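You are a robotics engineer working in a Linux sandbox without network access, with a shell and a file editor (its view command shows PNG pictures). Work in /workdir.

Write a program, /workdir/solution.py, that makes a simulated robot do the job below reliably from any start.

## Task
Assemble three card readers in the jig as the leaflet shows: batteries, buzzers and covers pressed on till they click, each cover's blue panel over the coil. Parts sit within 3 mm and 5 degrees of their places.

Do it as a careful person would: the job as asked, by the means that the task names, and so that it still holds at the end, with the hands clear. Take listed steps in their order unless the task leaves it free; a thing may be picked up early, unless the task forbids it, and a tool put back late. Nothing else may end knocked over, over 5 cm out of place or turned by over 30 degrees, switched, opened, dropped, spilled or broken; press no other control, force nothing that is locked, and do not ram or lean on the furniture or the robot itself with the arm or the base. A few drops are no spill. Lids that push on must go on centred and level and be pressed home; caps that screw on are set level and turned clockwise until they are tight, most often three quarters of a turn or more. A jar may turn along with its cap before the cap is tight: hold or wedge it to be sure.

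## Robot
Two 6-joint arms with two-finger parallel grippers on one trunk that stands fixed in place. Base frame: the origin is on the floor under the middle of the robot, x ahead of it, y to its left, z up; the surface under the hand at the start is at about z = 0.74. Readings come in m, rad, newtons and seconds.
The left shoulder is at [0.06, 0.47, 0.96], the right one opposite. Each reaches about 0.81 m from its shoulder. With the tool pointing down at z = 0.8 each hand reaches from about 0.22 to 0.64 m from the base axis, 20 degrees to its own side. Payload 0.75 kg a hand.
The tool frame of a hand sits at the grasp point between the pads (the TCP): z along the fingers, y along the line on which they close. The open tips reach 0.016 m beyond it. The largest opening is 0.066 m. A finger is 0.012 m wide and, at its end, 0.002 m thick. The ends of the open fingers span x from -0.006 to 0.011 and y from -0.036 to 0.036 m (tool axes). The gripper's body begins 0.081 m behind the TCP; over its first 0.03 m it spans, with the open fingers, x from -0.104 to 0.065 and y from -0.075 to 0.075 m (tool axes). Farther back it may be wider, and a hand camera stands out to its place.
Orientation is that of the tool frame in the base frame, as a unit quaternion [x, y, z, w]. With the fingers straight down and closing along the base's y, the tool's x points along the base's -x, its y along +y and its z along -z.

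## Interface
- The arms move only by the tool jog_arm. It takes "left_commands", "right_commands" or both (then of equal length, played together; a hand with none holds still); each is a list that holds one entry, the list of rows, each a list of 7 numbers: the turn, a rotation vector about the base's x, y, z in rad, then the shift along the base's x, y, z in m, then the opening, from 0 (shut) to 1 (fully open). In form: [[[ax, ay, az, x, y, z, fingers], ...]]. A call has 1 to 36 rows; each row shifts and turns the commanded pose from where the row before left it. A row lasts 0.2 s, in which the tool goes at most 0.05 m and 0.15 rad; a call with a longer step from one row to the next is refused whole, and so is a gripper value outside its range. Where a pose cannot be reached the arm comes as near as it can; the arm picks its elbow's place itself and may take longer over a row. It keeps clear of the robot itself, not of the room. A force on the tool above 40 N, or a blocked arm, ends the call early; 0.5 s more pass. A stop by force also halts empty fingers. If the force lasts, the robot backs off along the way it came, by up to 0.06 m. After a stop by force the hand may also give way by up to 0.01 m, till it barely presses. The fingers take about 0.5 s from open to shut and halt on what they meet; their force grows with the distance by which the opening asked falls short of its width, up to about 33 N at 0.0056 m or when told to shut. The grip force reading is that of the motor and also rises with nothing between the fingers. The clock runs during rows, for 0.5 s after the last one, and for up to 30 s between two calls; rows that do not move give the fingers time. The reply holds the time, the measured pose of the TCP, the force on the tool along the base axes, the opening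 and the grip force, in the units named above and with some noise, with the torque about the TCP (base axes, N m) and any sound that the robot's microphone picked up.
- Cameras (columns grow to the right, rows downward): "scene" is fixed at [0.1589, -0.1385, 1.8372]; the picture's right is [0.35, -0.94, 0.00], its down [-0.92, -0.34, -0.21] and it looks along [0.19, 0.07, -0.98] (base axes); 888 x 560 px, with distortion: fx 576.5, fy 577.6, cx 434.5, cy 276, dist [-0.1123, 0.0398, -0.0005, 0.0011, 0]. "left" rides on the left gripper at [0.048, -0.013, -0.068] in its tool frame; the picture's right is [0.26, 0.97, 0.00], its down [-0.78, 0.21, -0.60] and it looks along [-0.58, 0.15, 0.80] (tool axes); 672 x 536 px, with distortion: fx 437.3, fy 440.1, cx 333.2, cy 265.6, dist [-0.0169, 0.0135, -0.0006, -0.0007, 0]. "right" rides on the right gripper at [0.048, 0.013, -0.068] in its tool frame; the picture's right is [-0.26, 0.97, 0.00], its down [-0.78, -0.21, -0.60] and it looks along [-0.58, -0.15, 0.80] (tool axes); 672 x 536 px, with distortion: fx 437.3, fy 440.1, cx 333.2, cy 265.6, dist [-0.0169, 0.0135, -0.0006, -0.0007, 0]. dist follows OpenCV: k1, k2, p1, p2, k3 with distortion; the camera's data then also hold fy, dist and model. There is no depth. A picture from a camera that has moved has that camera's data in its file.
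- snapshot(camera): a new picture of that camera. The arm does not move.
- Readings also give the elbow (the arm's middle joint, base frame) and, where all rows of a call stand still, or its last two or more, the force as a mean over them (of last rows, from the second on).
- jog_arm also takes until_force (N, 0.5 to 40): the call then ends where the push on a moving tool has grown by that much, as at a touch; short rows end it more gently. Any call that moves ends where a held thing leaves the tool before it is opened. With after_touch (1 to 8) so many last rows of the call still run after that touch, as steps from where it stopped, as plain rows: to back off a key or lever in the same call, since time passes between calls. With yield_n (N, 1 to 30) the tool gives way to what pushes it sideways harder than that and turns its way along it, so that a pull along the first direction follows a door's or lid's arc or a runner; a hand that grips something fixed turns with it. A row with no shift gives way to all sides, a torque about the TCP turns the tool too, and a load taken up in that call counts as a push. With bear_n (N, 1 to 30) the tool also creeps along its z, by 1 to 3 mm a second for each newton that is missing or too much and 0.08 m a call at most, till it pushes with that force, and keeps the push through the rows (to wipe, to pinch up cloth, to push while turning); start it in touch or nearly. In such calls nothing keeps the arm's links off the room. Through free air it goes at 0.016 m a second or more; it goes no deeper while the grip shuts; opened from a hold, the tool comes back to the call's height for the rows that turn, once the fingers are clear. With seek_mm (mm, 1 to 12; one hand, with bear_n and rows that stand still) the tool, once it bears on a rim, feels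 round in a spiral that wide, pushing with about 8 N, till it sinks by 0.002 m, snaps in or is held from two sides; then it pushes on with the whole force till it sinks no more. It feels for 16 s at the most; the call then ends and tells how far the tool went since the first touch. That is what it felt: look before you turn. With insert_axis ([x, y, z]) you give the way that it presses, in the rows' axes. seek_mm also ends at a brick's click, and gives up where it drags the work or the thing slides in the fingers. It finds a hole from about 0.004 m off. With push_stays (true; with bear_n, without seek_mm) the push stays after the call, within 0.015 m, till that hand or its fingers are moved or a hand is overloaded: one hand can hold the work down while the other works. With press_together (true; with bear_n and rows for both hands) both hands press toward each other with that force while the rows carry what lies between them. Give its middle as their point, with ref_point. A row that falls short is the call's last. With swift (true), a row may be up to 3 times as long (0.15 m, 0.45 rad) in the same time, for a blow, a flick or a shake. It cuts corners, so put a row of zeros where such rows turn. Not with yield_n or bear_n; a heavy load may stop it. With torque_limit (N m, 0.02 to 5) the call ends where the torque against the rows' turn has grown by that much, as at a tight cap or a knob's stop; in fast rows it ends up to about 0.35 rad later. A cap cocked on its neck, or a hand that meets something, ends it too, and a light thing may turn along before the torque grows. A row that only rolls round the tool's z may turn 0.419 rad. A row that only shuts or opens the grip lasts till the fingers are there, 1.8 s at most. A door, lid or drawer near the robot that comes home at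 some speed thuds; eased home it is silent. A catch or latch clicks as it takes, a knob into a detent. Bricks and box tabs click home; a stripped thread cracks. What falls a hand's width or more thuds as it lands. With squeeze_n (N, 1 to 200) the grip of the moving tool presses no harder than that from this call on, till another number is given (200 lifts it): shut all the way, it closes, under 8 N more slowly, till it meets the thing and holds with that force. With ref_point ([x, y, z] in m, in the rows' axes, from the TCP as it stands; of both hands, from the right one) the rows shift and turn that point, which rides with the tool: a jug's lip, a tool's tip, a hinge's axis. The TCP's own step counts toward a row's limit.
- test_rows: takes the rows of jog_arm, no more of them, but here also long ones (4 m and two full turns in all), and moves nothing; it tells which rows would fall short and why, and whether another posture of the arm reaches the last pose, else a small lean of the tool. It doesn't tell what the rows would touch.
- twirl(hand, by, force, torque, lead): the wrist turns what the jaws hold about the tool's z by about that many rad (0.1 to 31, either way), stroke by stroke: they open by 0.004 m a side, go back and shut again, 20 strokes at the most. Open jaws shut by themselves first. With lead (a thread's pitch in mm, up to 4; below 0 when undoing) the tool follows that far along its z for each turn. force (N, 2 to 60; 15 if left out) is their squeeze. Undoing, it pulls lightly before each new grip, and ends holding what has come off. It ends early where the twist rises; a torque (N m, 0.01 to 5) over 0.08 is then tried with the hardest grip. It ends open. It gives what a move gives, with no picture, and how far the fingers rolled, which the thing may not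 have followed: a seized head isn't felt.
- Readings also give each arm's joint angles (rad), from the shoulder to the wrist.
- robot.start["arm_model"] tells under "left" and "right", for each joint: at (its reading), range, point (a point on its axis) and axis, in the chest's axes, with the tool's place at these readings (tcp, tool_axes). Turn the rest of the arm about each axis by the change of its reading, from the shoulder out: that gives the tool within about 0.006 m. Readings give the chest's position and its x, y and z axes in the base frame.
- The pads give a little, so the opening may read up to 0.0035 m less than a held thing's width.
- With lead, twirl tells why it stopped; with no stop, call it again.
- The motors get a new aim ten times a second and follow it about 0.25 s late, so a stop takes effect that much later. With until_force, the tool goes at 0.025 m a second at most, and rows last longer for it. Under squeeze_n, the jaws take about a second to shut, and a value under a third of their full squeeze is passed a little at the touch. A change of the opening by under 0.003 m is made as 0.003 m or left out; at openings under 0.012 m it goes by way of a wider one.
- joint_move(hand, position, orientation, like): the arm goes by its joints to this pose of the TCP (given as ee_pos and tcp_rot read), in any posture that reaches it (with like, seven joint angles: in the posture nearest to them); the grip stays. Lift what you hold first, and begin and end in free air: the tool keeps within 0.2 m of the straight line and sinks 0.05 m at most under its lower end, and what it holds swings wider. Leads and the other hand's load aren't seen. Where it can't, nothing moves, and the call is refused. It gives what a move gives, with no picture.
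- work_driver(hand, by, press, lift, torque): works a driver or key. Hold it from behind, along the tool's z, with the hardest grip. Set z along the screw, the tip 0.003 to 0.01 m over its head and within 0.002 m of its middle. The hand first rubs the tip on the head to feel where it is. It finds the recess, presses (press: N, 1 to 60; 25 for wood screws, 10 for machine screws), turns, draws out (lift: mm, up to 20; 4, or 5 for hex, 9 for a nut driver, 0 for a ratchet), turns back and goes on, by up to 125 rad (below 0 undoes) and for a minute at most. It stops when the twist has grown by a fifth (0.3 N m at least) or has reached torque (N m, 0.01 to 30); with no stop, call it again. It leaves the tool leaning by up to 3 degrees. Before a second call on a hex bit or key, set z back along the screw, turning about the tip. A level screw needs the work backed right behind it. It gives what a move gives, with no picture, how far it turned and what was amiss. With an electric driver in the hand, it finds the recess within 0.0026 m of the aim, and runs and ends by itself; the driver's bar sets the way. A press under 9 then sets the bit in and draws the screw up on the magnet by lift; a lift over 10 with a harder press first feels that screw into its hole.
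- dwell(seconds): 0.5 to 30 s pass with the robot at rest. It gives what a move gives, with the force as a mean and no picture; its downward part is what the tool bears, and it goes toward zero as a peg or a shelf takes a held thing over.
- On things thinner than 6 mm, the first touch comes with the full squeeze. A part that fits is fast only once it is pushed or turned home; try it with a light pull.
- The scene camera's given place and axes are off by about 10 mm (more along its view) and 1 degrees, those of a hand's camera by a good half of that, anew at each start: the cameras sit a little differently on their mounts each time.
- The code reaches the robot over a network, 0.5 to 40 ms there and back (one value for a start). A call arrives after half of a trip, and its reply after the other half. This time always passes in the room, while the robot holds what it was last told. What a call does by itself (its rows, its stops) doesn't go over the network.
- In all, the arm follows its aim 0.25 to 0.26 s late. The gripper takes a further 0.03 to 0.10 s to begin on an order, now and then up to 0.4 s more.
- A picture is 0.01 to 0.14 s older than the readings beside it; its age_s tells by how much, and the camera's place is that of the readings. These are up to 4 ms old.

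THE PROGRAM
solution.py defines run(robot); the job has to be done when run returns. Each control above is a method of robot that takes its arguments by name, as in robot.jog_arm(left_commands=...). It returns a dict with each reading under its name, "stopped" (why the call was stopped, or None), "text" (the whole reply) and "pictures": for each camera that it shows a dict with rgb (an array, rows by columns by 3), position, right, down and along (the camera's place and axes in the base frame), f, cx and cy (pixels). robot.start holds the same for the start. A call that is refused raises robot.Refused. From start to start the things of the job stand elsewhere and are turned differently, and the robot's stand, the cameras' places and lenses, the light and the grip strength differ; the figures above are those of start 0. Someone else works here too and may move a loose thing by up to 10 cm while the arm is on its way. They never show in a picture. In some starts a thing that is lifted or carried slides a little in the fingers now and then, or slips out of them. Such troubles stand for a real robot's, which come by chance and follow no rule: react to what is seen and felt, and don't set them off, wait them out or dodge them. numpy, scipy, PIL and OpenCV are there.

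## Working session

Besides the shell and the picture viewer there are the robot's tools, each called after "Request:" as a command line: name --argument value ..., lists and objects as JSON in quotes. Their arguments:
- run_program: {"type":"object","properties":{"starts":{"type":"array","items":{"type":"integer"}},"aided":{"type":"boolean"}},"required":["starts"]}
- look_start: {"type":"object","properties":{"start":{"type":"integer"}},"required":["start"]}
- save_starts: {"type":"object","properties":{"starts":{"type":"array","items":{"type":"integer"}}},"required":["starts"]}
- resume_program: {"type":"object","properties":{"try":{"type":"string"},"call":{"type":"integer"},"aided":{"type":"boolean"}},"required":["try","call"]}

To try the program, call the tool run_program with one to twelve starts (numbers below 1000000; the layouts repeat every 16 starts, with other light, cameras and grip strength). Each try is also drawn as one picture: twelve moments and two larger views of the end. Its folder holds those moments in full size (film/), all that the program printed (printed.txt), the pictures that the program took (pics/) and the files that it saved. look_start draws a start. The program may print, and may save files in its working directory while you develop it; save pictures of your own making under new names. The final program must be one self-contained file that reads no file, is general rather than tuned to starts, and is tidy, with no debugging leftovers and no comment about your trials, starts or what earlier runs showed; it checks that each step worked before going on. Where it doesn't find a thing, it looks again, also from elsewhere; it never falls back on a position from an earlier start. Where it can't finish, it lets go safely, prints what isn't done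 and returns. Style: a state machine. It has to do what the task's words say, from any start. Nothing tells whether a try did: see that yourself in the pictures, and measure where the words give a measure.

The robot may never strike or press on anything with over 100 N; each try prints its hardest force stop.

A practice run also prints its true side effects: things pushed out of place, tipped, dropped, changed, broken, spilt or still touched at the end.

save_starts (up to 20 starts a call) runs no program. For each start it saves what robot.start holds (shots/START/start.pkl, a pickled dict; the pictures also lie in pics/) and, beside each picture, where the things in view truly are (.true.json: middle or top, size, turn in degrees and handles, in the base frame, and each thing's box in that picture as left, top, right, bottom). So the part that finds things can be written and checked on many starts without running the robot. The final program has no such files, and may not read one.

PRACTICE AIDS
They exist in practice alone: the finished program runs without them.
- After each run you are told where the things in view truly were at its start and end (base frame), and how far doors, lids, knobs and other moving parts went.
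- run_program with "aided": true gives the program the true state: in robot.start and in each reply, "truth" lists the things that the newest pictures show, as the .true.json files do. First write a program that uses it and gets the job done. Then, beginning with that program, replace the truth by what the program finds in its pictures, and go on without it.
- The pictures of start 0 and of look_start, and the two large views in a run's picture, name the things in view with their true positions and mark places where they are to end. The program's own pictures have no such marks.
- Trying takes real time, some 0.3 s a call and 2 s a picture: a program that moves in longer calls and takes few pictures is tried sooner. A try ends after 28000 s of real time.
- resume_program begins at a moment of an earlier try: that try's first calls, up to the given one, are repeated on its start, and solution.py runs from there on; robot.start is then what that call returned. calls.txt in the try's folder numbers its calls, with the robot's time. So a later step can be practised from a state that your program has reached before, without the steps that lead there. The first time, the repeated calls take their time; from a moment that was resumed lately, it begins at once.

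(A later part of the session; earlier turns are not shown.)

```bash
cd /workdir; python3 dev/st.py '019_*' | grep -v -E 'chas|boar' | sed -E 's/\] \[[^]]*\]$/]/' | cut -c1-150
```

```text
019_start13
  #398 r batt 0 n2 L5 [-0.3 0. 0.4 -0.1 0.4 0.5] I | [ 0.5 -0.6] F0 [ 1.3 -1.5 1.2]
  #438 l batt 10 n0 L2 [ 0.4 -0.5 0.3 -0.9 -4.3 0.5] I | [-0. 0.3] F0 [ 0. -0.2 1.9]
  #473 r batt -10 n1 L4 [-0.2 0.1 0.9 0. 0.3 0.8] I | [0.2 0.6] F0 [-0.3 0. -0.1]
  #513 r buzz 0 n2 L2 [ 0.1 0.7 0.1 1.6 0.7 -0.2] I | [-0.8 1.3] F0 [-0.5 0.8 -0.4]
  #551 r buzz -5 n1 L2 [ 0.2 0.2 -1. 0.9 -2.1 0. ] I | [-0.2 0.4] F0 [-0.3 0.2 -0.7]
  #585 r buzz -25 n0 L3 [-0.3 0.5 1. -0.2 -0.2 0.1] I | [-0.1 -0.3] F0 [-0.5 -1. 0.4]
  #624 r cove -10 n2 L3 [-0.2 0. 1.4 0.3 0.3 0. ] [-0. 0.3 0. 0.3 0.1 0.1] P | [0. 0.2] F0 [ 0.3 -0.2 -0.3]
  #692 r cove -15 n1 L2 [-0.4 0.6 1.3 0.3 0.2 0.3] [ 0.4 0.2 0. 0.3 -0.1 -0. ] P | [-1.6 1. ] F0 [-0.6 0.2 -0.2]
  #786 l cove -15 n0 L3 [0.1 0.6 1.1 0.3 0.1 0.2] [ 0.4 0.5 -0.2 0.2 0.1 0.2] P | [-0.2 1. ] F0 [0.5 0.8 0.2]
019_start2
  #332 l batt 0 n0 L2 [-0.5 -0.3 0.9 -1.2 0.9 -0.7] I | [0.2 0.5] F0 [-0.1 0. 0.1]
  #369 l batt -5 n1 L5 [ 0.4 0.6 0.8 0.7 -0.9 -0.6] I | [0.7 0.6] F0 [0.2 0.5 1.4]
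  #411 l batt -25 n2 L3 [-0.2 -0.1 0.1 -0.2 0.1 -0.5] I | [-1.8 0.3] F0 [-0.5 0.2 0. ]
  #445 l buzz -5 n0 L3 [-0. 0.2 -0.7 -1.4 0.2 -0.1] I | [ 0. -0.2] F0 [-0.1 -0.3 -0.3]
  #512 l buzz 10 n1 L2 [ 0.1 0.1 -0.2 0.8 0.4 0.1] I | [0.2 0.4] F0 [0.4 0.5 0. ]
  #547 r buzz 10 n2 L3 [ 0.2 -0. -0.3 1.2 -0.9 -0.1] I | [-0.3 0.8] F0 [-0.1 0.5 -0.7]
  #588 r cove -25 n2 L7 [-0.4 0.4 1.1 0.3 0.2 0.7] [-0.2 -0.1 -0.1 0.4 -0.1 0. ] P | [-3.4 3.5] F0 [-3.8 3.6 0.2]
  #694 l cove 0 n0 L3 [ 0.2 0.4 1.5 0. -0. 0.1] [-0.5 -0.5 0.4 0. -0. 0. ] P | [0.2 0.8] F0 [-0.8 0.4 1.3]
  #785 l cove -15 n1 L3 [-0.1 0.3 1.4 0.4 0.2 -0.1] [-0.5 -0.4 0.1 0.4 0.2 0. ] P | [3.2 3. ] F0 [2. 1.8 0.5]
019_start23
  #367 r batt 0 n1 L2 [0. 0.1 0.4 0.1 0.5 0.2] I | [-0.6 0.5] F0 [-0.8 0.6 0.2]
  #404 r batt 0 n2 L2 [-0.1 0.1 0.2 -0.3 0.3 0.2] I | [-0.1 0.1] F0 [-0.2 0.3 0.2]
019_start27
  #452 r batt 0 n2 L6 [-0.4 0.3 0.7 0.1 0.9 0.2] I | [-0.2 0.3] F0 [-0.1 -0. 0.1]
  #501 r batt -25 n1 L7 [ 0.1 -0.2 0.7 0.6 -0. 0.9] I | [-0.4 0.4] F0 [-1.2 1.1 0.5]
  #578 r batt -25 n0 L6 [ 0.1 -0.2 0.3 -0.1 0. 0.8] I | [-0.3 -0.1] F0 [-0.3 0. -0.2]
  #619 r buzz 0 n1 L7 [-0. 0.2 -0.6 -0.5 0.7 0. ] I | [0.3 0. ] F0 [ 0.2 -0.8 -0.3]
  #667 r buzz 0 n2 L3 [ 0.7 -0.6 -0.5 -3.8 -1.6 0.7] I | [-0.7 1.7] F0 [-0.4 1.2 -0.9]
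  #706 r buzz -15 n0 L8 [ 0.1 -0.5 0.1 -0.1 0.5 -0. ] I | [-0.5 0.8] F0 [-0.5 0.8 0.5]
  #753 r cove 0 n2 L7 [ 0. -0.5 1.7 0.1 -0.4 -0.2] [ 0.4 -0.9 0.5 0. -0.3 -0.1] P | [ 0.1 -1.6] F0 [ 0.3 -2.3 0.5]
  #816 r cove -10 n1 L5 [-0.4 0.9 1.5 0.2 0.3 -0.1] [-0.2 -0.2 0.1 0.2 0.2 -0. ] P | [-3.8 5.8] F0 [-3.1 4.1 0.5]
  #885 r cove -30 n0 L5 [-0.3 0.6 1.4 -0. 0.5 0.4] [-0.4 0.5 0.4 0.2 0.1 0. ] P | [-3.6 3.8] F0 [-3.7 3.7 0.3]
019_start28
  #353 r batt 0 n1 L3 [-0.1 -0. 0.3 -0.3 0.2 -0.3] I | [0.1 0.5] F0 [0.3 0.1 0.2]
  #390 r batt 0 n2 L2 [ 0.1 -0.1 -0. -0.4 -0. -0.4] I | [-0. 0.4] F0 [ 0.3 0.1 -0.1]
  #423 l batt 10 n0 L6 [-0.1 -0.2 -0.2 -0.4 -4. 0. ] I | [-0.9 -0. ] F0 [-0.9 -0.4 0.9]
  #463 r buzz 0 n1 L3 [ 0.2 0. -0.4 0.1 0.8 0.1] I | [-0.4 0.5] F0 [-0.4 0.1 -0.7]
  #500 r buzz 0 n2 L2 [ 0. 0.2 -0.5 0.2 0.9 0.1] I | [-0.2 0.3] F0 [-0. 0.2 -0.9]
  #534 r buzz -5 n0 L3 [-0.1 -0.6 -0.3 -2.7 1.1 0.4] I | [-0.3 0.2] F0 [-0.3 -0.1 -0.2]
  #568 r cove 0 n1 L1 [-0.3 3.8 3. -3.2 -0.2 -0.3]  
  #619 r cove 0 n2 L2 [-0.2 0.5 1.2 0.1 0.2 -0. ] [-0. 0.3 0.2 0.2 0.1 0. ] P | [-2.1 3.4] F0 [-1.9 2.9 0.1]
  #681 r cove -5 n1 L3 [-0.5 0.4 1.5 0.2 -0.3 0.5] [-0.2 0.5 0.1 0.1 0. 0.2] P | [-0.6 1.4] F0 [-0.3 1. 0.5]
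  #774 r cove -20 n0 L1 [-0.3 0.8 1. 0.3 0.3 -0.2] [ 0.4 0.1 0. 0.2 0.1 -0.1] P | [-2.3 2.3] F0 [-2.7 2.2 -0.2]
019_start30
  #419 r batt 0 n2 L2 [-0.3 -0.2 0.2 -0. 1.1 0. ] I | [-0.3 0.3] F0 [-0.2 0. 1.3]
  #451 r batt -20 n1 L3 [ 0.1 -0.1 0.1 -0.6 0.3 1. ] I | [-0.5 1. ] F0 [-0.9 1.7 -0.3]
  #489 l batt -35 n0 L2 [-0.1 0.1 0.3 0.1 0.1 0.9] I | [-0.1 -0.7] F0 [ 0.2 -0.6 0.8]
  #520 r buzz 0 n2 L2 [-0.3 0.2 -0.1 -0.4 1.6 -0. ] I | [-0.1 0.2] F0 [-0.1 0.5 -0.6]
  #556 r buzz -10 n1 L3 [-0.2 -0.3 -1. -1.7 0.3 0. ] I | [-0.5 1.4] F0 [-0.1 1.2 -0.8]
  #592 r buzz -25 n0 L3 [-0.2 -0.4 0.7 0.2 -0. -0.1] I | [-0. 0.1] F0 [-0.3 0.8 -0.6]
  #632 r cove -5 n2 L1 [-0.3 3.1 2.9 -2.9 0.2 -0. ]  
  #682 r cove 10 n2 L7 [ 0.1 0. 1.4 0.1 -0.3 -0.2] [ 0.3 -0.2 0.3 0.1 -0.2 -0. ] P | [-1.6 3.3] F0 [-1.3 2.5 0.3]
  #747 r cove 20 n1 L3 [ 0.8 0.2 1.3 0.4 -0.2 0.3] [ 0.7 -0.7 -0. 0.3 -0. 0. ] P | [ 0.9 -0.8] F0 [-0.2 0. 0.2]
  #861 l cove -40 n0 L2 [ 1.2 0.4 1.4 0.2 -0.3 0.1] [ 1. -0.1 0. 0.5 0. 0.1] P | [ 1.7 -0.1] F0 [4. 1.8 1.6]
019_start5
  #308 r batt 0 n1 L7 [-0.1 -0.1 0.2 -0.1 0.3 -0.3] I | [-0.6 0.5] F0 [ 0.8 -0.4 1.7]
  #356 r batt -5 n2 L2 [ 0.2 0.1 0.4 -0.1 -1. -0.4] I | [-0.3 0.3] F0 [ 0.1 -0.1 0.8]
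  #392 l batt -20 n0 L6 [ 0.2 0.3 0.6 -0.4 0.4 -1. ] I | [0.8 1.1] F0 [1.1 0.4 1.6]
  #434 r buzz 0 n1 L5 *[-1.2 0.3 4.2 -0.1 0.1 -0.1] [-0.1 0.2 -0.1 0.3 1.1 0.1] I | [ 0.3 -0.2] F0 [ 0.6 -1. -0.4]
  #499 r buzz 0 n2 L2 [-0.1 -0.2 -0.3 0.4 1.1 -0. ] I | [-0.4 0.8] F0 [-0.1 0.4 -0.5]
  #537 r buzz -15 n0 L6 [ 0.5 -0.5 1.4 0.2 -0.2 -0.2] I | [-0.3 -0.1] F0 [-0.1 0. -0. ]
  #580 r cove 0 n2 L2 [-0.3 0.3 1.4 0.2 -0.4 -0.3] [ 0.1 -0.1 0.1 0.2 -0.2 -0.2] P | [-2. 2.] F0 [-1.4 1.3 0.5]
  #645 r cove 10 n1 L5 [-0.9 0.9 1. 0.2 -0.2 -0.2] [-0.2 0.4 -0.2 0.2 -0.3 -0.2] P | [-2.5 2.1] F0 [-2. 2.2 -0.1]
  #709 r cove -40 n0 L2 [ 0.8 0.1 1.6 -0. 0.2 0.1] [ 0.1 -0.3 0.4 0.2 0. 0. ] P | [-0.8 0.7] F0 [-0.2 0.6 0.7]
019_start9
  #344 r batt 0 n2 L2 [-0.4 0.2 0.7 1.1 1.9 0.1] I | [-0. -0.] F0 [-0.1 -0.2 -0.2]
  #376 l batt -5 n0 L4 [-0. 0.2 0.4 -0.3 0.3 -0.3] I | [0.5 0.1] F0 [ 0.1 -0.6 1.8]
  #416 r batt -15 n1 L2 [ 0.1 -0.1 0.6 0.5 0.4 0.3] I | [-0.7 0.7] F0 [-0.6 0.3 -0.3]
  #450 r buzz 0 n2 L2 [ 0.1 0.3 -0.4 0.7 1. -0.1] I | [-0.5 0.7] F0 [-0.8 0.4 -1. ]
  #485 r buzz -5 n1 L2 [-0.1 0.1 -0.8 0. 1.8 -0. ] I | [0. 0.5] F0 [-0.1 0.4 -0.4]
  #519 r buzz -25 n0 L4 [-0.5 0.2 0.7 0. -0.2 -0.1] I | [-0.5 -0.1] F0 [-0.8 -0.1 -1.1]
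  #560 r cove 0 n2 L2 [ 0. 0.2 1.4 0.1 -0.1 -0.1] [ 0.1 0. 0.4 0. -0.1 -0.1] P | [-0.1 1.2] F0 [-0.5 1.6 0.5]
  #616 r cove -20 n1 L2 [ 0.2 -0.3 1.1 0.4 0.3 -0.3] [ 0.3 -0.3 -0.2 0.4 0. -0.2] P | [ 0.1 -0.2] F0 [-1. 1. 0.2]
  #712 l cove -15 n0 L3 [0.4 0.7 1.1 0.5 0.2 0.3] [-0.1 -0.3 -0.1 0.5 0.3 -0.1] P | [ 0.1 -0.4] F0 [-0.3 -0.4 0.3]
```

```bash
cd /workdir; ls; wc -l src/*.py; ls dev; ls runs 2>/dev/null | tail -30
```

```text
build.py
dev
pics
pl
runs
shots
solution.py
src
start0
v
   100 src/a_geo.py
   123 src/b_shape.py
    89 src/c_parts.py
   137 src/d_view.py
    60 src/e_kin.py
   132 src/f_find.py
   196 src/g_fit.py
   268 src/h_arm.py
   252 src/i_world.py
   419 src/j_plan.py
   376 src/k_job.py
  2152 total
base0.py
base1.py
c1.py
c2.py
cal1.pkl
cal14.pkl
cal6.pkl
ch.pkl
col.py
d1.py
e1.py
e2.py
e3.py
e4.py
e5.py
edge.pkl
f1.py
f2.py
f3.py
f4.py
f5.py
f6.py
fing.pkl
fing2.pkl
j1.py
j2.py
j3.py
k1.py
k2.py
k3.py
k4.py
k5.py
k6.py
k7.py
kin0.py
l1.py
m1.py
m2.py
m3.py
m4.py
meas_007_start1.pkl
meas_007_start8.pkl
mont.py
mot12.pkl
n1.py
n2.py
n3.py
n4.py
n5.py
p1.py
p2.py
parts.pkl
q1.py
q2.py
q3.py
q4.py
q5.py
q6.py
r1.py
r10.py
r2.py
r3.py
r4.py
r5.py
r6.py
r7.py
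r8.py
r9.py
rec.py
rp.py
s1.py
s2.py
s3.py
s4.py
s5.py
simarm.py
st.py
sub.py
t1.py
tools.py
trial.py
u1.py
u2.py
u3.py
u4.py
u5.py
u6.py
u7.py
w1.py
x1.py
x2.py
x3.py
x4.py
x5.py
y1.py
011_start22
011_start6
012_start0
012_start4
012_start7
012_start8
013_start6
014_start22
014_start38
014_start54
014_start6
015_start10
015_start11
015_start12
015_start14
015_start15
015_start3
015_start6
015_start7
016_start3
017_start3
018_start3
019_start13
019_start2
019_start23
019_start27
019_start28
019_start30
019_start5
019_start9
```

```bash
cd /workdir; cat src/i_world.py
```

```text
# ------------------------------------------------------------------- world

READERS = 3
ORDER = ('chassis', 'board', 'battery', 'buzzer', 'cover')
AREA_LOW, AREA_HIGH = np.array([0.17, -0.76]), np.array([0.78, 0.76])
MAP_CELL = 5 * MM
FOAM_HEIGHT = 11 * MM
SYMMETRY = {'jig': 1, 'chassis': 1, 'board': 1, 'battery': 2, 'buzzer': 24, 'cover': 1}
SEARCH_YAWS = {'jig': np.arange(-110, -69, 4) * DEG, 'battery': np.arange(0, 180, 12) * DEG, 'buzzer': [0.0]}
LYING = spread_of((40, 40, 0.3), (0.2, 0.2, 30))
NUDGED = spread_of((5, 5, 0.1), (0.1, 0.1, 6))
STEADY = spread_of(0.5, 0.5)
GRIPPED = spread_of((1, 0.4, 1), (1, 2, 1))
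SLIPPED = spread_of((3, 0.4, 3), (1, 5, 1))


def between_fingers(hold, spread):
    """The covariance, in a held part's own frame, of a spread given at the fingertips in the tool's axes."""
    rates = adjoint(inv(hold) @ frame(TIP))
    return rates @ variance(spread) @ rates.T


class World:
    """What the robot knows: its arms, the things that it has seen, and where the bench is bare."""

    def __init__(self, robot):
        self.robot, self.belief = robot, Belief()
        self.arms = [Arm(robot, name, self.belief) for name in ('left', 'right')]
        self.things, self.jig, self.leaflet = [], None, None
        self.cells = np.dstack(np.meshgrid(*(np.arange(a, b, MAP_CELL) for a, b in zip(AREA_LOW, AREA_HIGH))))
        self.bare = np.zeros(self.cells.shape[:2], bool)
        self.unseen = np.ones(self.cells.shape[:2]) * (np.abs(self.cells[..., 0] - 0.47) < 0.27)

    def bench(self):
        """The corners of the area in which the parts lie."""
        middle = self.jig.pose[1, 3] if self.jig else 0
        return np.maximum(AREA_LOW, [0, middle - 0.57]), np.minimum(AREA_HIGH, [1, middle + 0.57])

    def within(self, low, high):
        return ((self.cells > low) & (self.cells < high)).all(-1)

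    def clarity(self, eye, stride=1):
        """How likely a part on each cell of the map is to be found from here."""
        distances = np.hypot(norm(self.cells[::stride, ::stride] - eye[:2]), eye[2] - TABLE_Z)
        return np.clip((0.56 - distances) / 0.2, 0, 0.9)

    def loose(self, kind):
        return [thing for thing in self.things if thing.kind == kind and thing.loose]

    def missing(self):
        return [kind for kind in ORDER if sum(thing.kind == kind for thing in self.things) < READERS]

    def add_jig(self, jig):
        """The leaflet stands somewhere behind the jig."""
        behind = levelled(jig.pose) @ frame([0, 0.165, TABLE_Z - jig.pose[2, 3]])
        self.jig, self.leaflet = jig, Thing(self.belief, 'leaflet', behind, spread_of((35, 14, 0.5), (0.7, 0.2, 3)))
        self.things.append(self.leaflet)

    def wonder(self, place, radius):
        """Makes the bench round a place worth a look."""
        near = norm(self.cells - place[:2]) < radius
        self.unseen[near], self.bare[near] = 0.06 / radius ** 2, False

    def forget(self, thing):
        """Drops a thing that is not where it was."""
        self.wonder(thing.middle, 0.12)
        self.things.remove(thing)
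        self.belief.forget(thing)

    def overlaps(self, kind, pose):
        """Whether a part at this pose would take up much of the room of a thing that is known."""
        shape = SHAPES[kind]
        for thing in self.things:
            if isinstance(thing.parent, Arm) or thing is self.leaflet:
                continue
            between = inv(thing.pose) @ pose
            for a, b, way in ((shape, thing.shape, between), (thing.shape, shape, inv(between))):
                points = carry(way, a.middle + (a.high - a.low) * np.c_[rect(-0.3, 0.3, -0.3, 0.3), np.zeros(4)])
                inside = (points > b.low - [0, 0, 0.02]) & (points < b.high + [0, 0, 0.005])
                if inside.all(1).any():
                    return True
        return False

    def look(self, arm):
        if arm.still < 2:
            arm.jog([], rest=2 - arm.still)
        return Sight(self, arm, self.robot.snapshot(camera=arm.name)['pictures'][arm.name])


class Sight:
    """One picture of a hand's camera, and what it adds to the belief."""

    def __init__(self, world, arm, picture):
        self.world, self.belief, self.arm, self.view = world, world.belief, arm, View(picture)
        features = colour_features(self.view.rgb)
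        arm.bench_colour = bench_colour(features, arm.bench_colour)
        self.view.chances = colour_chances(features, arm.bench_colour)
        self.fingers = fingers_shape(arm.width + (1.5 * MM if arm.held else 0))
        if not arm.calibrated and arm.width > 0.06:
            fit = fit_fingers(self.view, self.fingers, inv(arm.camera.value))
            if fit.quality > 0.6:
                self.belief.fuse([(arm.camera, -adjoint(arm.camera.value))], fit.information, fit.pull,
                                 spread_of(0.25, 0.25))
                arm.calibrated = True
        self.view.pose = arm.camera.pose
        self.seen = set()

    def in_camera(self, pose):
        return inv(self.arm.camera.pose) @ pose

    def shows(self, thing):
        x, y, z = carry(inv(self.arm.camera.pose), thing.middle)
        reach = 1.3 * thing.shape.radius
        return z + reach > 0.02 and abs(x) < 0.8 * z + reach and abs(y) < 0.63 * z + reach

    def scene(self, thing):
        """The fingers and the things that may hide this one or lie behind it."""
        eye = self.arm.camera.pose[:3, 3]

        def cone(other):
            distance = norm(other.middle - eye)
            return (other.middle - eye) / distance, np.arcsin(min(other.shape.radius / distance, 1))

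        way, angle = cone(thing)
        scene = [(self.fingers, inv(self.arm.camera.value))]
        for other in self.world.things:
            other_way, other_angle = cone(other)
            if other is not thing and np.arccos(min(way @ other_way, 1)) < angle + other_angle:
                scene.append((other.shape, self.in_camera(other.pose)))
        return scene

    def rates(self, thing):
        pose = thing.pose
        return thing.links(pose) + [(member, -block) for member, block in self.arm.camera.links(pose)]

    def fit(self, thing, spread=STEADY):
        """Fits a thing's shape where it is believed to be, allowing for this much more than the belief's doubt."""
        prior = self.belief.doubt(self.rates(thing)) + variance(spread) + variance(STEADY)
        return fit_shape(self.view, thing.shape, self.scene(thing), self.in_camera(thing.pose), prior)

    def accept(self, thing, fit):
        floor = SHAPE_ERROR * (15 if thing.kind == 'leaflet' else 1)
        self.belief.fuse(self.rates(thing), fit.information, fit.pull, floor)
        self.view.pose = self.arm.camera.pose
        self.seen.add(thing)

    def colours(self, thing, pose=None):
        return colour_check(self.view, thing.shape, self.scene(thing),
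                            self.in_camera(thing.pose) if pose is None else pose)

    def measure(self, thing, spread=None, margin=0.03):
        """Sharpens the belief with a thing that shows where it should or, within `spread`, where it has got to."""
        fit = self.fit(thing)
        if spread is not None and fit and (fit.quality < 0.72 or fit.surprise > 9):
            wider = self.fit(thing, spread)
            if wider.merit > max(fit.merit + margin, 0.55):
                self.belief.loosen(thing, spread)
                fit = wider
        if fit is None or fit.merit < 0.5 or self.colours(thing, fit.pose)[1] < 0.3:
            return False
        self.accept(thing, fit)
        return True

    def check_hold(self):
        """Measures the held part anew, unless it looks as it did when it was last measured. False if that fails."""
        arm, part = self.arm, self.arm.held
        light = np.log(cv2.GaussianBlur(self.view.rgb.sum(2, dtype=np.float32), (0, 0), 1.5) + 20)
        slopes, slipped = np.dstack(np.gradient(light)), between_fingers(part.value, SLIPPED)
        if arm.hold_picture:
            mask, before = arm.hold_picture
            if unit(before.ravel()) @ unit(slopes[mask].ravel()) > 0.6:
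                return True
            self.belief.loosen(part, slipped)
        if not self.measure(part, slipped * (6 if arm.hold_picture else 1), margin=0.1):
            return not arm.hold_picture and self.colours(part)[1] > 0.5
        mask = fill_shape(np.zeros(light.shape, np.uint8), part.shape, self.in_camera(part.pose), self.view.pixels)
        mask = cv2.erode(mask, np.ones((9, 9), np.uint8)) * self.unhidden([]) > 0
        arm.hold_picture = mask, slopes[mask]
        return True

    def review(self, centre=None, radius=1.0):
        """Measures the things around a place, and forgets the loose ones that are plainly not there."""
        eye = self.arm.camera.pose[:3, 3]
        for thing in sorted(self.world.things, key=lambda t: (t.loose, -t.shape.radius / norm(t.middle - eye))):
            far = centre is not None and norm((thing.middle - centre)[:2]) > radius + min(thing.shape.radius, 0.06)
            if far or thing in self.seen or isinstance(thing.parent, Arm) or not self.shows(thing):
                continue
            if thing.loose:
                self.belief.loosen(thing, 0.04 * NUDGED)
            enough = self.colours(thing)[0] > (0.2 if thing.kind in ORDER else 0.03)
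            if enough and not self.measure(thing, NUDGED if thing.loose else None):
                share, agreement = self.colours(thing)
                if thing.loose and share > 0.6 and (agreement < 0.3 or norm(thing.middle - eye) < 0.2):
                    self.world.forget(thing)
        return self

    def unhidden(self, things):
        """A mask of the picture without the fingers and these things."""
        mask = fill_shape(np.zeros(self.view.rgb.shape[:2], np.uint8), self.fingers, inv(self.arm.camera.value),
                          self.view.pixels)
        for thing in things:
            if self.shows(thing):
                fill_shape(mask, thing.shape, self.in_camera(thing.pose), self.view.pixels)
        return 1 - cv2.dilate(mask, np.ones((7, 7), np.uint8)).astype(np.float32)

    def discover(self, centre=None, radius=0.42):
        """Finds things that are not known yet around a place, and notes where the bench is bare."""
        world = self.world
        centre = self.view.pose[:3, 3] if centre is None else centre
        self.view.clear = self.unhidden([self.arm.held] if self.arm.held else [])
        for kind in ('jig', 'cover', 'chassis', 'board', 'battery', 'buzzer'):
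            if kind == 'jig' and world.jig:
                continue
            low, high = np.clip([centre[:2] - radius, centre[:2] + radius], *world.bench())
            rest = frame([0, 0, TABLE_Z + FOAM_HEIGHT * (kind == 'board')])
            yaws = SEARCH_YAWS.get(kind, np.arange(0, 360, 10) * DEG)
            grounds = ('black', 'table') if kind == 'board' else ('table',)
            for _, pose in candidates(self.view, kind, low, high, rest, yaws, grounds, 0.15 if kind == 'jig' else 0.22):
                if not world.overlaps(kind, pose) and not (kind == 'jig' and world.jig):
                    self.examine(kind, pose)
        plan = Plan(self.view, AREA_LOW, AREA_HIGH, TABLE_Z, MAP_CELL)
        clear = world.clarity(self.view.pose[:3, 3]) * world.within(*world.bench())
        world.bare |= (plan.chance(['table']) > 0) & (clear > 0.3)
        shown = cv2.erode(plan.shown.astype(np.uint8), np.ones((7, 7), np.uint8))
        world.unseen *= 1 - clear * shown * world.within(low, high)
        return self

    def examine(self, kind, pose):
        """Keeps a guess at a thing if the picture's edges bear it out."""
        distance = norm(pose[:3, 3] - self.view.pose[:3, 3])
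        lying = LYING + spread_of((0, 0, {'board': 7, 'jig': 1.5}.get(kind, 0)), 0)
        near = np.minimum(lying, spread_of((2 + 10 * distance,) * 2 + (7,), 6) * (1 + (kind == 'jig')))
        trials = []
        for turn in (0, np.pi) if kind in ('chassis', 'board') else (0,):
            thing = Thing(self.belief, kind, pose @ frame(rotation=rot_z(turn)), lying)
            own = np.diag(near ** 2) + self.belief.doubt(self.rates(thing)[1:]) * np.outer(*[[0, 0, 1, 1, 1, 0]] * 2)
            fit = fit_shape(self.view, thing.shape, self.scene(thing), self.in_camera(thing.pose), own + np.diag(STEADY ** 2))
            if fit and fit.merit > 0.6:
                share, agreement = self.colours(thing, fit.pose)
                if share > 0.4 and agreement > 0.45:
                    trials.append((fit.merit, thing.value, fit))
            self.belief.forget(thing)
        if trials:
            _, pose, fit = max(trials, key=lambda trial: trial[0])
            thing = Thing(self.belief, kind, pose, lying)
            self.accept(thing, fit)
            self.world.things.append(thing)
            if kind == 'jig':
                self.world.add_jig(thing)
                self.measure(self.world.leaflet)
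```

```bash
cd /workdir; cat src/k_job.py
```

```text
# ----------------------------------------------------------------- the job

CLICKING = ('battery', 'buzzer', 'cover')
SEAT_PLACES = {'board': (0, 22, 12.2), 'battery': (-12.5, -30.1, 8.9), 'buzzer': (12.5, -32.05, 8.9),
               'cover': (0, 0, 8.9)}
RIMS = {'chassis': 6 * MM, 'board': 5.8 * MM, 'battery': 5 * MM, 'buzzer': 5.2 * MM, 'cover': 9.1 * MM}
PRESS_FORCES = {'chassis': (6,), 'board': (6,), 'battery': (4, 7, 10, 13, 16, 2, 8, 12, 16),
                'buzzer': (4, 7, 10, 13, 16, 2, 8, 12, 16), 'cover': (7, 12, 16, 20, 24)}
MOST_PRESSES, MOST_SEARCHES, MOST_TROUBLES = 3, 5, 25


class Seat:
    """The place of one part: a nest of the jig, or a place in that nest's chassis."""

    def __init__(self, world, kind, nest, chassis=None):
        self.world, self.kind, self.nest, self.chassis = world, kind, nest, chassis
        place = SEAT_PLACES[kind] if chassis else ((nest - 1) * NEST_PITCH, 0, PAD_TOP)
        self.place, self.part, self.done = frame(np.array(place) * MM), None, False
        self.presses, self.misses = 0, 0

    def __str__(self):
        return f'the {self.kind} of reader {self.nest + 1}'

    @property
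    def base(self):
        return self.chassis.part if self.chassis else self.world.jig

    @property
    def pose(self):
        return self.base.pose @ self.place

    def like(self, pose):
        """Of the poses at which a part sits here, the one nearest to this pose."""
        yaw = yaw_of(inv(self.pose) @ pose)
        return self.pose @ frame(rotation=rot_z(yaw - wrap(yaw, 2 * np.pi / SYMMETRY[self.kind])))

    def offset(self, pose):
        """How far a part at this pose is from its place: sideways, in height, in tilt and in turn."""
        six = six_of(inv(self.like(pose)) @ pose)
        return norm(six[:2]), six[2], norm(six[3:5]), abs(six[5]) * (self.kind != 'buzzer')


class Job:
    """The state machine. Each state is a method that returns the next one."""

    def __init__(self, robot):
        self.robot, self.world = robot, World(robot)
        self.planner = Planner(self.world)
        nests = [Seat(self.world, 'chassis', nest) for nest in range(READERS)]
        self.seats = nests + [Seat(self.world, kind, nest.nest, nest) for kind in ORDER[1:] for nest in nests]
        self.move, self.searches, self.troubles = None, 0, 0

    def run(self):
        state = self.survey
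        while state:
            try:
                state = state()
            except Trouble as trouble:
                print(f'{state.__name__}: {trouble}')
                self.troubles += 1
                state = self.recover if self.troubles < MOST_TROUBLES + 3 else self.report

    # Getting about

    def go(self, arm, goal):
        if not arm.in_step:
            arm.sync()
        arm.parked = False
        arm.follow(self.planner.route(arm, goal), rest=2)

    def park(self, arm):
        if not arm.parked:
            self.go(arm, frame([0.28, 0.47 * arm.side, 0.97], hand_down()))
            arm.parked = True

    def travel(self, arm, goal):
        for other in self.world.arms:
            if other is not arm:
                self.park(other)
        self.go(arm, goal)

    def rise(self, arm, height=HOVER):
        arm.line(shifted(arm.pose, height * UP), rest=2)

    def look_round(self):
        arm, pose = self.planner.lookout()
        arm.grip = 1.0
        self.travel(arm, pose)
        self.world.look(arm).review().discover()

    def look_holding(self, place):
        """Checks the held part and the things round a place."""
        arm = self.move.arm
        if arm.width < self.move.grasp.width / 2:
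            raise Trouble(f'the {arm.held.kind} left the fingers')
        sight = self.world.look(arm)
        if not sight.check_hold():
            raise Trouble(f'the {arm.held.kind} has turned in the fingers')
        return sight.review(place[:3, 3], 0.08)

    def let_go(self, pose, spread, parent=None):
        arm = self.move.arm
        arm.open(self.planner.release_opening(arm, self.move.grasp.width))
        arm.held.put(pose, spread, parent)
        arm.held = None
        self.rise(arm)

    def touch(self, arm, part):
        """Sets the shut fingertips on top of a part. Returns the point of the tool that touches."""
        tool, point = self.planner.press_tool(arm, part)
        if tool is None:
            raise Trouble(f'no room to press on the {part.kind}')
        arm.grip = 0.0
        self.travel(arm, shifted(tool, 20 * MM * UP))
        arm.open(0)
        arm.line_up(tool, point, MM, 5 * MM)
        arm.lower(shifted(tool, -5 * MM * UP), point, 2 * MM, 5 * MM)
        return point

    # States

    def survey(self):
        world = self.world
        for arm in world.arms:
            Sight(world, arm, self.robot.start['pictures'][arm.name]).review().discover()
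        for number in range(12):
            if number < 4 or not world.jig or world.missing():
                self.look_round()
        for end in (1, -1, 1, -1):
            if world.jig and world.leaflet.doubt > 8 * MM:
                world.wonder(carry(world.leaflet.pose, world.leaflet.shape.low * [end, 1, 0]), 0.04)
                self.look_round()
        return self.choose

    def choose(self):
        world, waiting = self.world, [seat for seat in self.seats if not seat.done]
        if not waiting or self.troubles >= MOST_TROUBLES:
            return self.finish
        kind = waiting[0].kind
        parts = world.loose(kind)
        if world.jig and not world.missing():
            self.searches = 0
        elif self.searches < MOST_SEARCHES or not parts or not world.jig:
            return self.search
        astray = [part for part in parts if part.pose[2, 3] > TABLE_Z + FOAM_HEIGHT + 4 * MM]
        self.move = self.planner.next_move(astray or parts, [seat for seat in waiting if seat.kind == kind])
        if self.move is None:
            self.look_round()
            raise Trouble(f'no way to bring a {kind} to its place')
        if self.move.grasp is None:
            return self.drag
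        return self.preview if self.move.seat and kind in ('chassis', 'cover') else self.approach

    def search(self):
        self.searches += 1
        self.troubles += self.searches > MOST_SEARCHES
        self.look_round()
        return self.choose

    def drag(self):
        arm, part = self.move.arm, self.move.part
        arm.grip, expected = 1.0, part.middle
        self.troubles += 1
        self.travel(arm, shifted(self.planner.press_tool(arm, part)[0], HOVER * UP))
        if part not in self.world.look(arm).review(expected, 0.1).seen:
            return self.choose
        point = self.touch(arm, part)
        start, shift = arm.pose, (self.move.spot[:3, 3] - part.pose[:3, 3]) * [1, 1, 0]
        for share in np.linspace(0, 1, 6):
            arm.lean(arm.solve(shifted(start, share * shift)), point, -3 * UP)
        self.world.forget(part)
        self.rise(arm)
        arm.open(WIDEST)
        self.world.look(arm).discover(expected, 0.15)
        return self.choose

    def preview(self):
        """A large part in the hand hides its seat, so the empty hand looks there first."""
        arm, part, grasp, seat = self.move.arm, self.move.part, self.move.grasp, self.move.seat
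        tool = self.planner.seat_tool(arm, seat, grasp.held, grasp.width, [part])
        arm.grip = 1.0
        self.travel(arm, shifted(tool, HOVER * UP))
        self.world.look(arm).review(seat.pose[:3, 3], 0.08)
        return self.approach if part in self.world.things else self.choose

    def approach(self):
        arm, part, grasp = self.move.arm, self.move.part, self.move.grasp
        arm.grip = min(1.0, (grasp.width + 12 * MM) / WIDEST)
        self.travel(arm, shifted(self.move.tool, HOVER * UP))
        expected = part.middle
        sight = self.world.look(arm).review(expected, 0.1)
        if part not in sight.seen and part in self.world.things:
            self.world.forget(part)
        sight.discover(expected, 0.13)
        if part not in sight.seen:
            self.troubles += 0.5
            return self.choose
        opening = self.planner.opening(self.move.tool, grasp.width, [part])
        if opening is None or not arm.reaches(self.move.tool, 0.05):
            self.troubles += 0.25
            return self.choose
        arm.open(opening)
        return self.grip

    def grip(self):
        arm, part, grasp = self.move.arm, self.move.part, self.move.grasp
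        top = part.shape.high[2] - carry(grasp.pose, finger_points(grasp.width))[:, 2].min()
        part.failures += 1
        arm.line_up(shifted(self.move.tool, top * UP), TIP, 2 * MM, 6 * MM)
        if not self.world.look(arm).measure(part, NUDGED):
            raise Trouble(f'the {part.kind} is not under the hand')
        arm.line_up(shifted(self.move.tool, top * UP), TIP, MM)
        if arm.lower(self.move.tool, TIP, 4 * MM, top / 2) > 2.5 * MM:
            raise Trouble(f'the fingers do not get down beside the {part.kind}')
        arm.open(0)
        if not -4.5 * MM < arm.width - grasp.width < 2 * MM:
            raise Trouble(f'the fingers did not close on the {part.kind}')
        hold = frame((inv(arm.pose) @ part.pose)[:3, 3] * [1, 0, 1], inv(self.move.turn @ grasp.held)[:3, :3])
        part.put(arm.pose @ hold, between_fingers(hold, GRIPPED), arm)
        part.failures -= 1
        arm.held, arm.hold_picture = part, None
        self.rise(arm)
        self.look_holding(part.pose)
        return self.bring

    def bring(self):
        move = self.move
        arm, hold, width = move.arm, inv(move.part.value), move.grasp.width
        if move.seat:
            tool = self.planner.seat_tool(arm, move.seat, hold, width)
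        else:
            tool = self.planner.best_tool(arm, move.part.kind, move.spot, hold,
                                          lambda tool: self.planner.opening(tool, width, [move.part]))
        if tool is None or self.troubles >= MOST_TROUBLES:
            return self.put_aside
        move.lie = move.seat and inv(move.seat.pose) @ tool @ move.part.value
        self.travel(arm, shifted(tool, HOVER * UP))
        return self.insert if move.seat else self.set_down

    def put_aside(self):
        move = self.move
        move.part.failures += 1
        self.troubles += 0.5
        move.seat, move.spot = None, self.planner.spot_for(move.arm, move.grasp.width)
        if move.spot is None:
            raise Trouble(f'no room for the {move.part.kind} on the bench')
        self.travel(move.arm, shifted(move.spot @ inv(move.part.value), HOVER * UP))
        return self.set_down

    def set_down(self):
        arm, part, spot = self.move.arm, self.move.part, self.move.spot
        self.look_holding(spot).discover(spot[:3, 3], 0.13)
        tool = self.planner.best_tool(arm, part.kind, spot, inv(part.value),
                                      lambda tool: self.planner.opening(tool, self.move.grasp.width, [part]))
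        if tool is None or self.planner.gap(carry(spot, hull_points(part.shape))) < 2 * MM:
            return self.put_aside
        point = part.value[:3, 3]
        arm.line_up(tool, point, 2 * MM, 5 * MM)
        if arm.lower(shifted(tool, -2 * MM * UP), point, 2 * MM) > 9 * MM:
            self.world.bare[norm(self.world.cells - spot[:2, 3]) < part.shape.radius] = False
            self.rise(arm)
            return self.put_aside
        lying = frame([*part.pose[:2, 3], TABLE_Z], rot_z(yaw_of(part.pose)))
        self.let_go(lying, spread_of((3, 3, 0.3), (0.2, 0.2, 4)))
        self.world.look(arm).review(lying[:3, 3], 0.1)
        return self.choose

    def insert(self):
        arm, part, seat = self.move.arm, self.move.part, self.move.seat
        rim, arm.clicked, lie = RIMS[part.kind], False, self.move.lie

        def goal(height):
            return shifted(seat.pose @ lie @ inv(part.value), height * UP)

        for _ in range(2):
            for tolerance, lead in ((1.5 * MM, 6.5 * MM), (0.6 * MM, 4 * MM)):
                self.look_holding(seat.pose)
                if not arm.reaches(goal(0), 0.015) or not self.planner.fits_seat(goal(0), self.move.grasp.width, (), -MM):
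                    self.troubles += 0.25
                    return self.bring
                arm.line_up(goal(rim), part.value[:3, 3], tolerance, lead)
            if arm.lower(goal(-1.5 * MM), part.value[:3, 3], 2 * MM, rim + 1.5 * MM) < rim - 0.5 * MM:
                if part.kind in ('battery', 'buzzer'):
                    arm.push_home(part.value[:3, 3], (7, 11, 14, 17))
                break
            self.look_holding(seat.pose)
            if seat.offset(part.pose)[1] - lie[2, 3] < rim - 2 * MM:
                break
            seat.misses += 1
            if seat.misses % 2:
                self.rise(arm, 12 * MM)
        seat.part, seat.presses = part, 0
        self.let_go(seat.like(part.pose), spread_of(1.5, 2.5), seat.base)
        self.world.belief.loosen(seat.base, spread_of((0.3, 0.3, 0.1), (0.1, 0.1, 0.3)) * (seat.chassis is not None))
        return self.inspect

    def inspect(self):
        arm, seat = self.move.arm, self.move.seat
        part = seat.part
        for attempt in range(3):
            sight = self.world.look(arm)
            sight.measure(seat.base)
            if sight.measure(part, spread_of(5, 10)) or arm.clicked:
                break
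            self.go(arm, shifted(arm.pose @ frame([-0.015, 0.02 * (-1) ** attempt, 0]), 0.02 * UP))
        else:
            seat.part = None
            self.world.forget(part)
            raise Trouble(f'{seat} does not show in its place')
        sight.review(seat.pose[:3, 3], 0.08)
        side, height, tilt, turn = seat.offset(part.pose)
        near = side < 2.5 * MM and turn < 4.5 * DEG
        if arm.clicked if part.kind in CLICKING else near and height < 1.8 * MM and tilt < 4 * DEG:
            seat.done = True
            return self.choose
        if near and seat.presses < MOST_PRESSES:
            return self.press
        seat.part = None
        part.put(part.pose, spread_of(1, 2))
        raise Trouble(f'{seat} does not sit in its place')

    def press(self):
        arm, seat = self.move.arm, self.move.seat
        part, arm.clicked = seat.part, False
        seat.presses += 1
        point = self.touch(arm, part)
        if carry(inv(seat.pose) @ arm.pose, point)[2] < PRESS_POINTS[part.kind][2] * MM + 4.5 * MM:
            arm.push_home(point, PRESS_FORCES[part.kind])
        self.rise(arm)
        if arm.clicked:
            part.put(seat.like(part.pose), spread_of(0.5, 0.5), seat.base)
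        else:
            self.world.belief.loosen(part, spread_of(1.5, 2.5))
        arm.open(WIDEST)
        return self.inspect

    def recover(self):
        """Gets the hand into free air, finds out what it holds and takes up the work from there."""
        for arm in self.world.arms:
            if not arm.parked:
                self.planner.setbacks.append((arm, arm.pose))
            if not arm.parked and arm.pose[2, 3] < TABLE_Z + 0.09:
                if not arm.held:
                    arm.open(max(arm.width + 4 * MM, arm.grip * WIDEST))
                arm.in_step = False
                arm.jog([np.r_[0, 0, 0, 0.012 * UP]] * 4)
            if not arm.in_step:
                arm.sync()
        if self.move is None:
            return self.choose
        arm, seat = self.move.arm, self.move.seat
        if arm.held and arm.width > self.move.grasp.width / 2:
            return self.put_aside
        if arm.held:
            self.world.forget(arm.held)
            arm.held = None
        arm.open(WIDEST)
        if seat and seat.part and not seat.done:
            return self.inspect
        self.world.look(arm).review().discover()
        return self.choose

    def finish(self):
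        for arm in self.world.arms:
            self.park(arm)
        return self.report

    def report(self):
        missing = [str(seat) for seat in self.seats if not seat.done]
        print('Not done: ' + ', '.join(missing) if missing else 'All three card readers are assembled.')


def run(robot):
    Job(robot).run()
```

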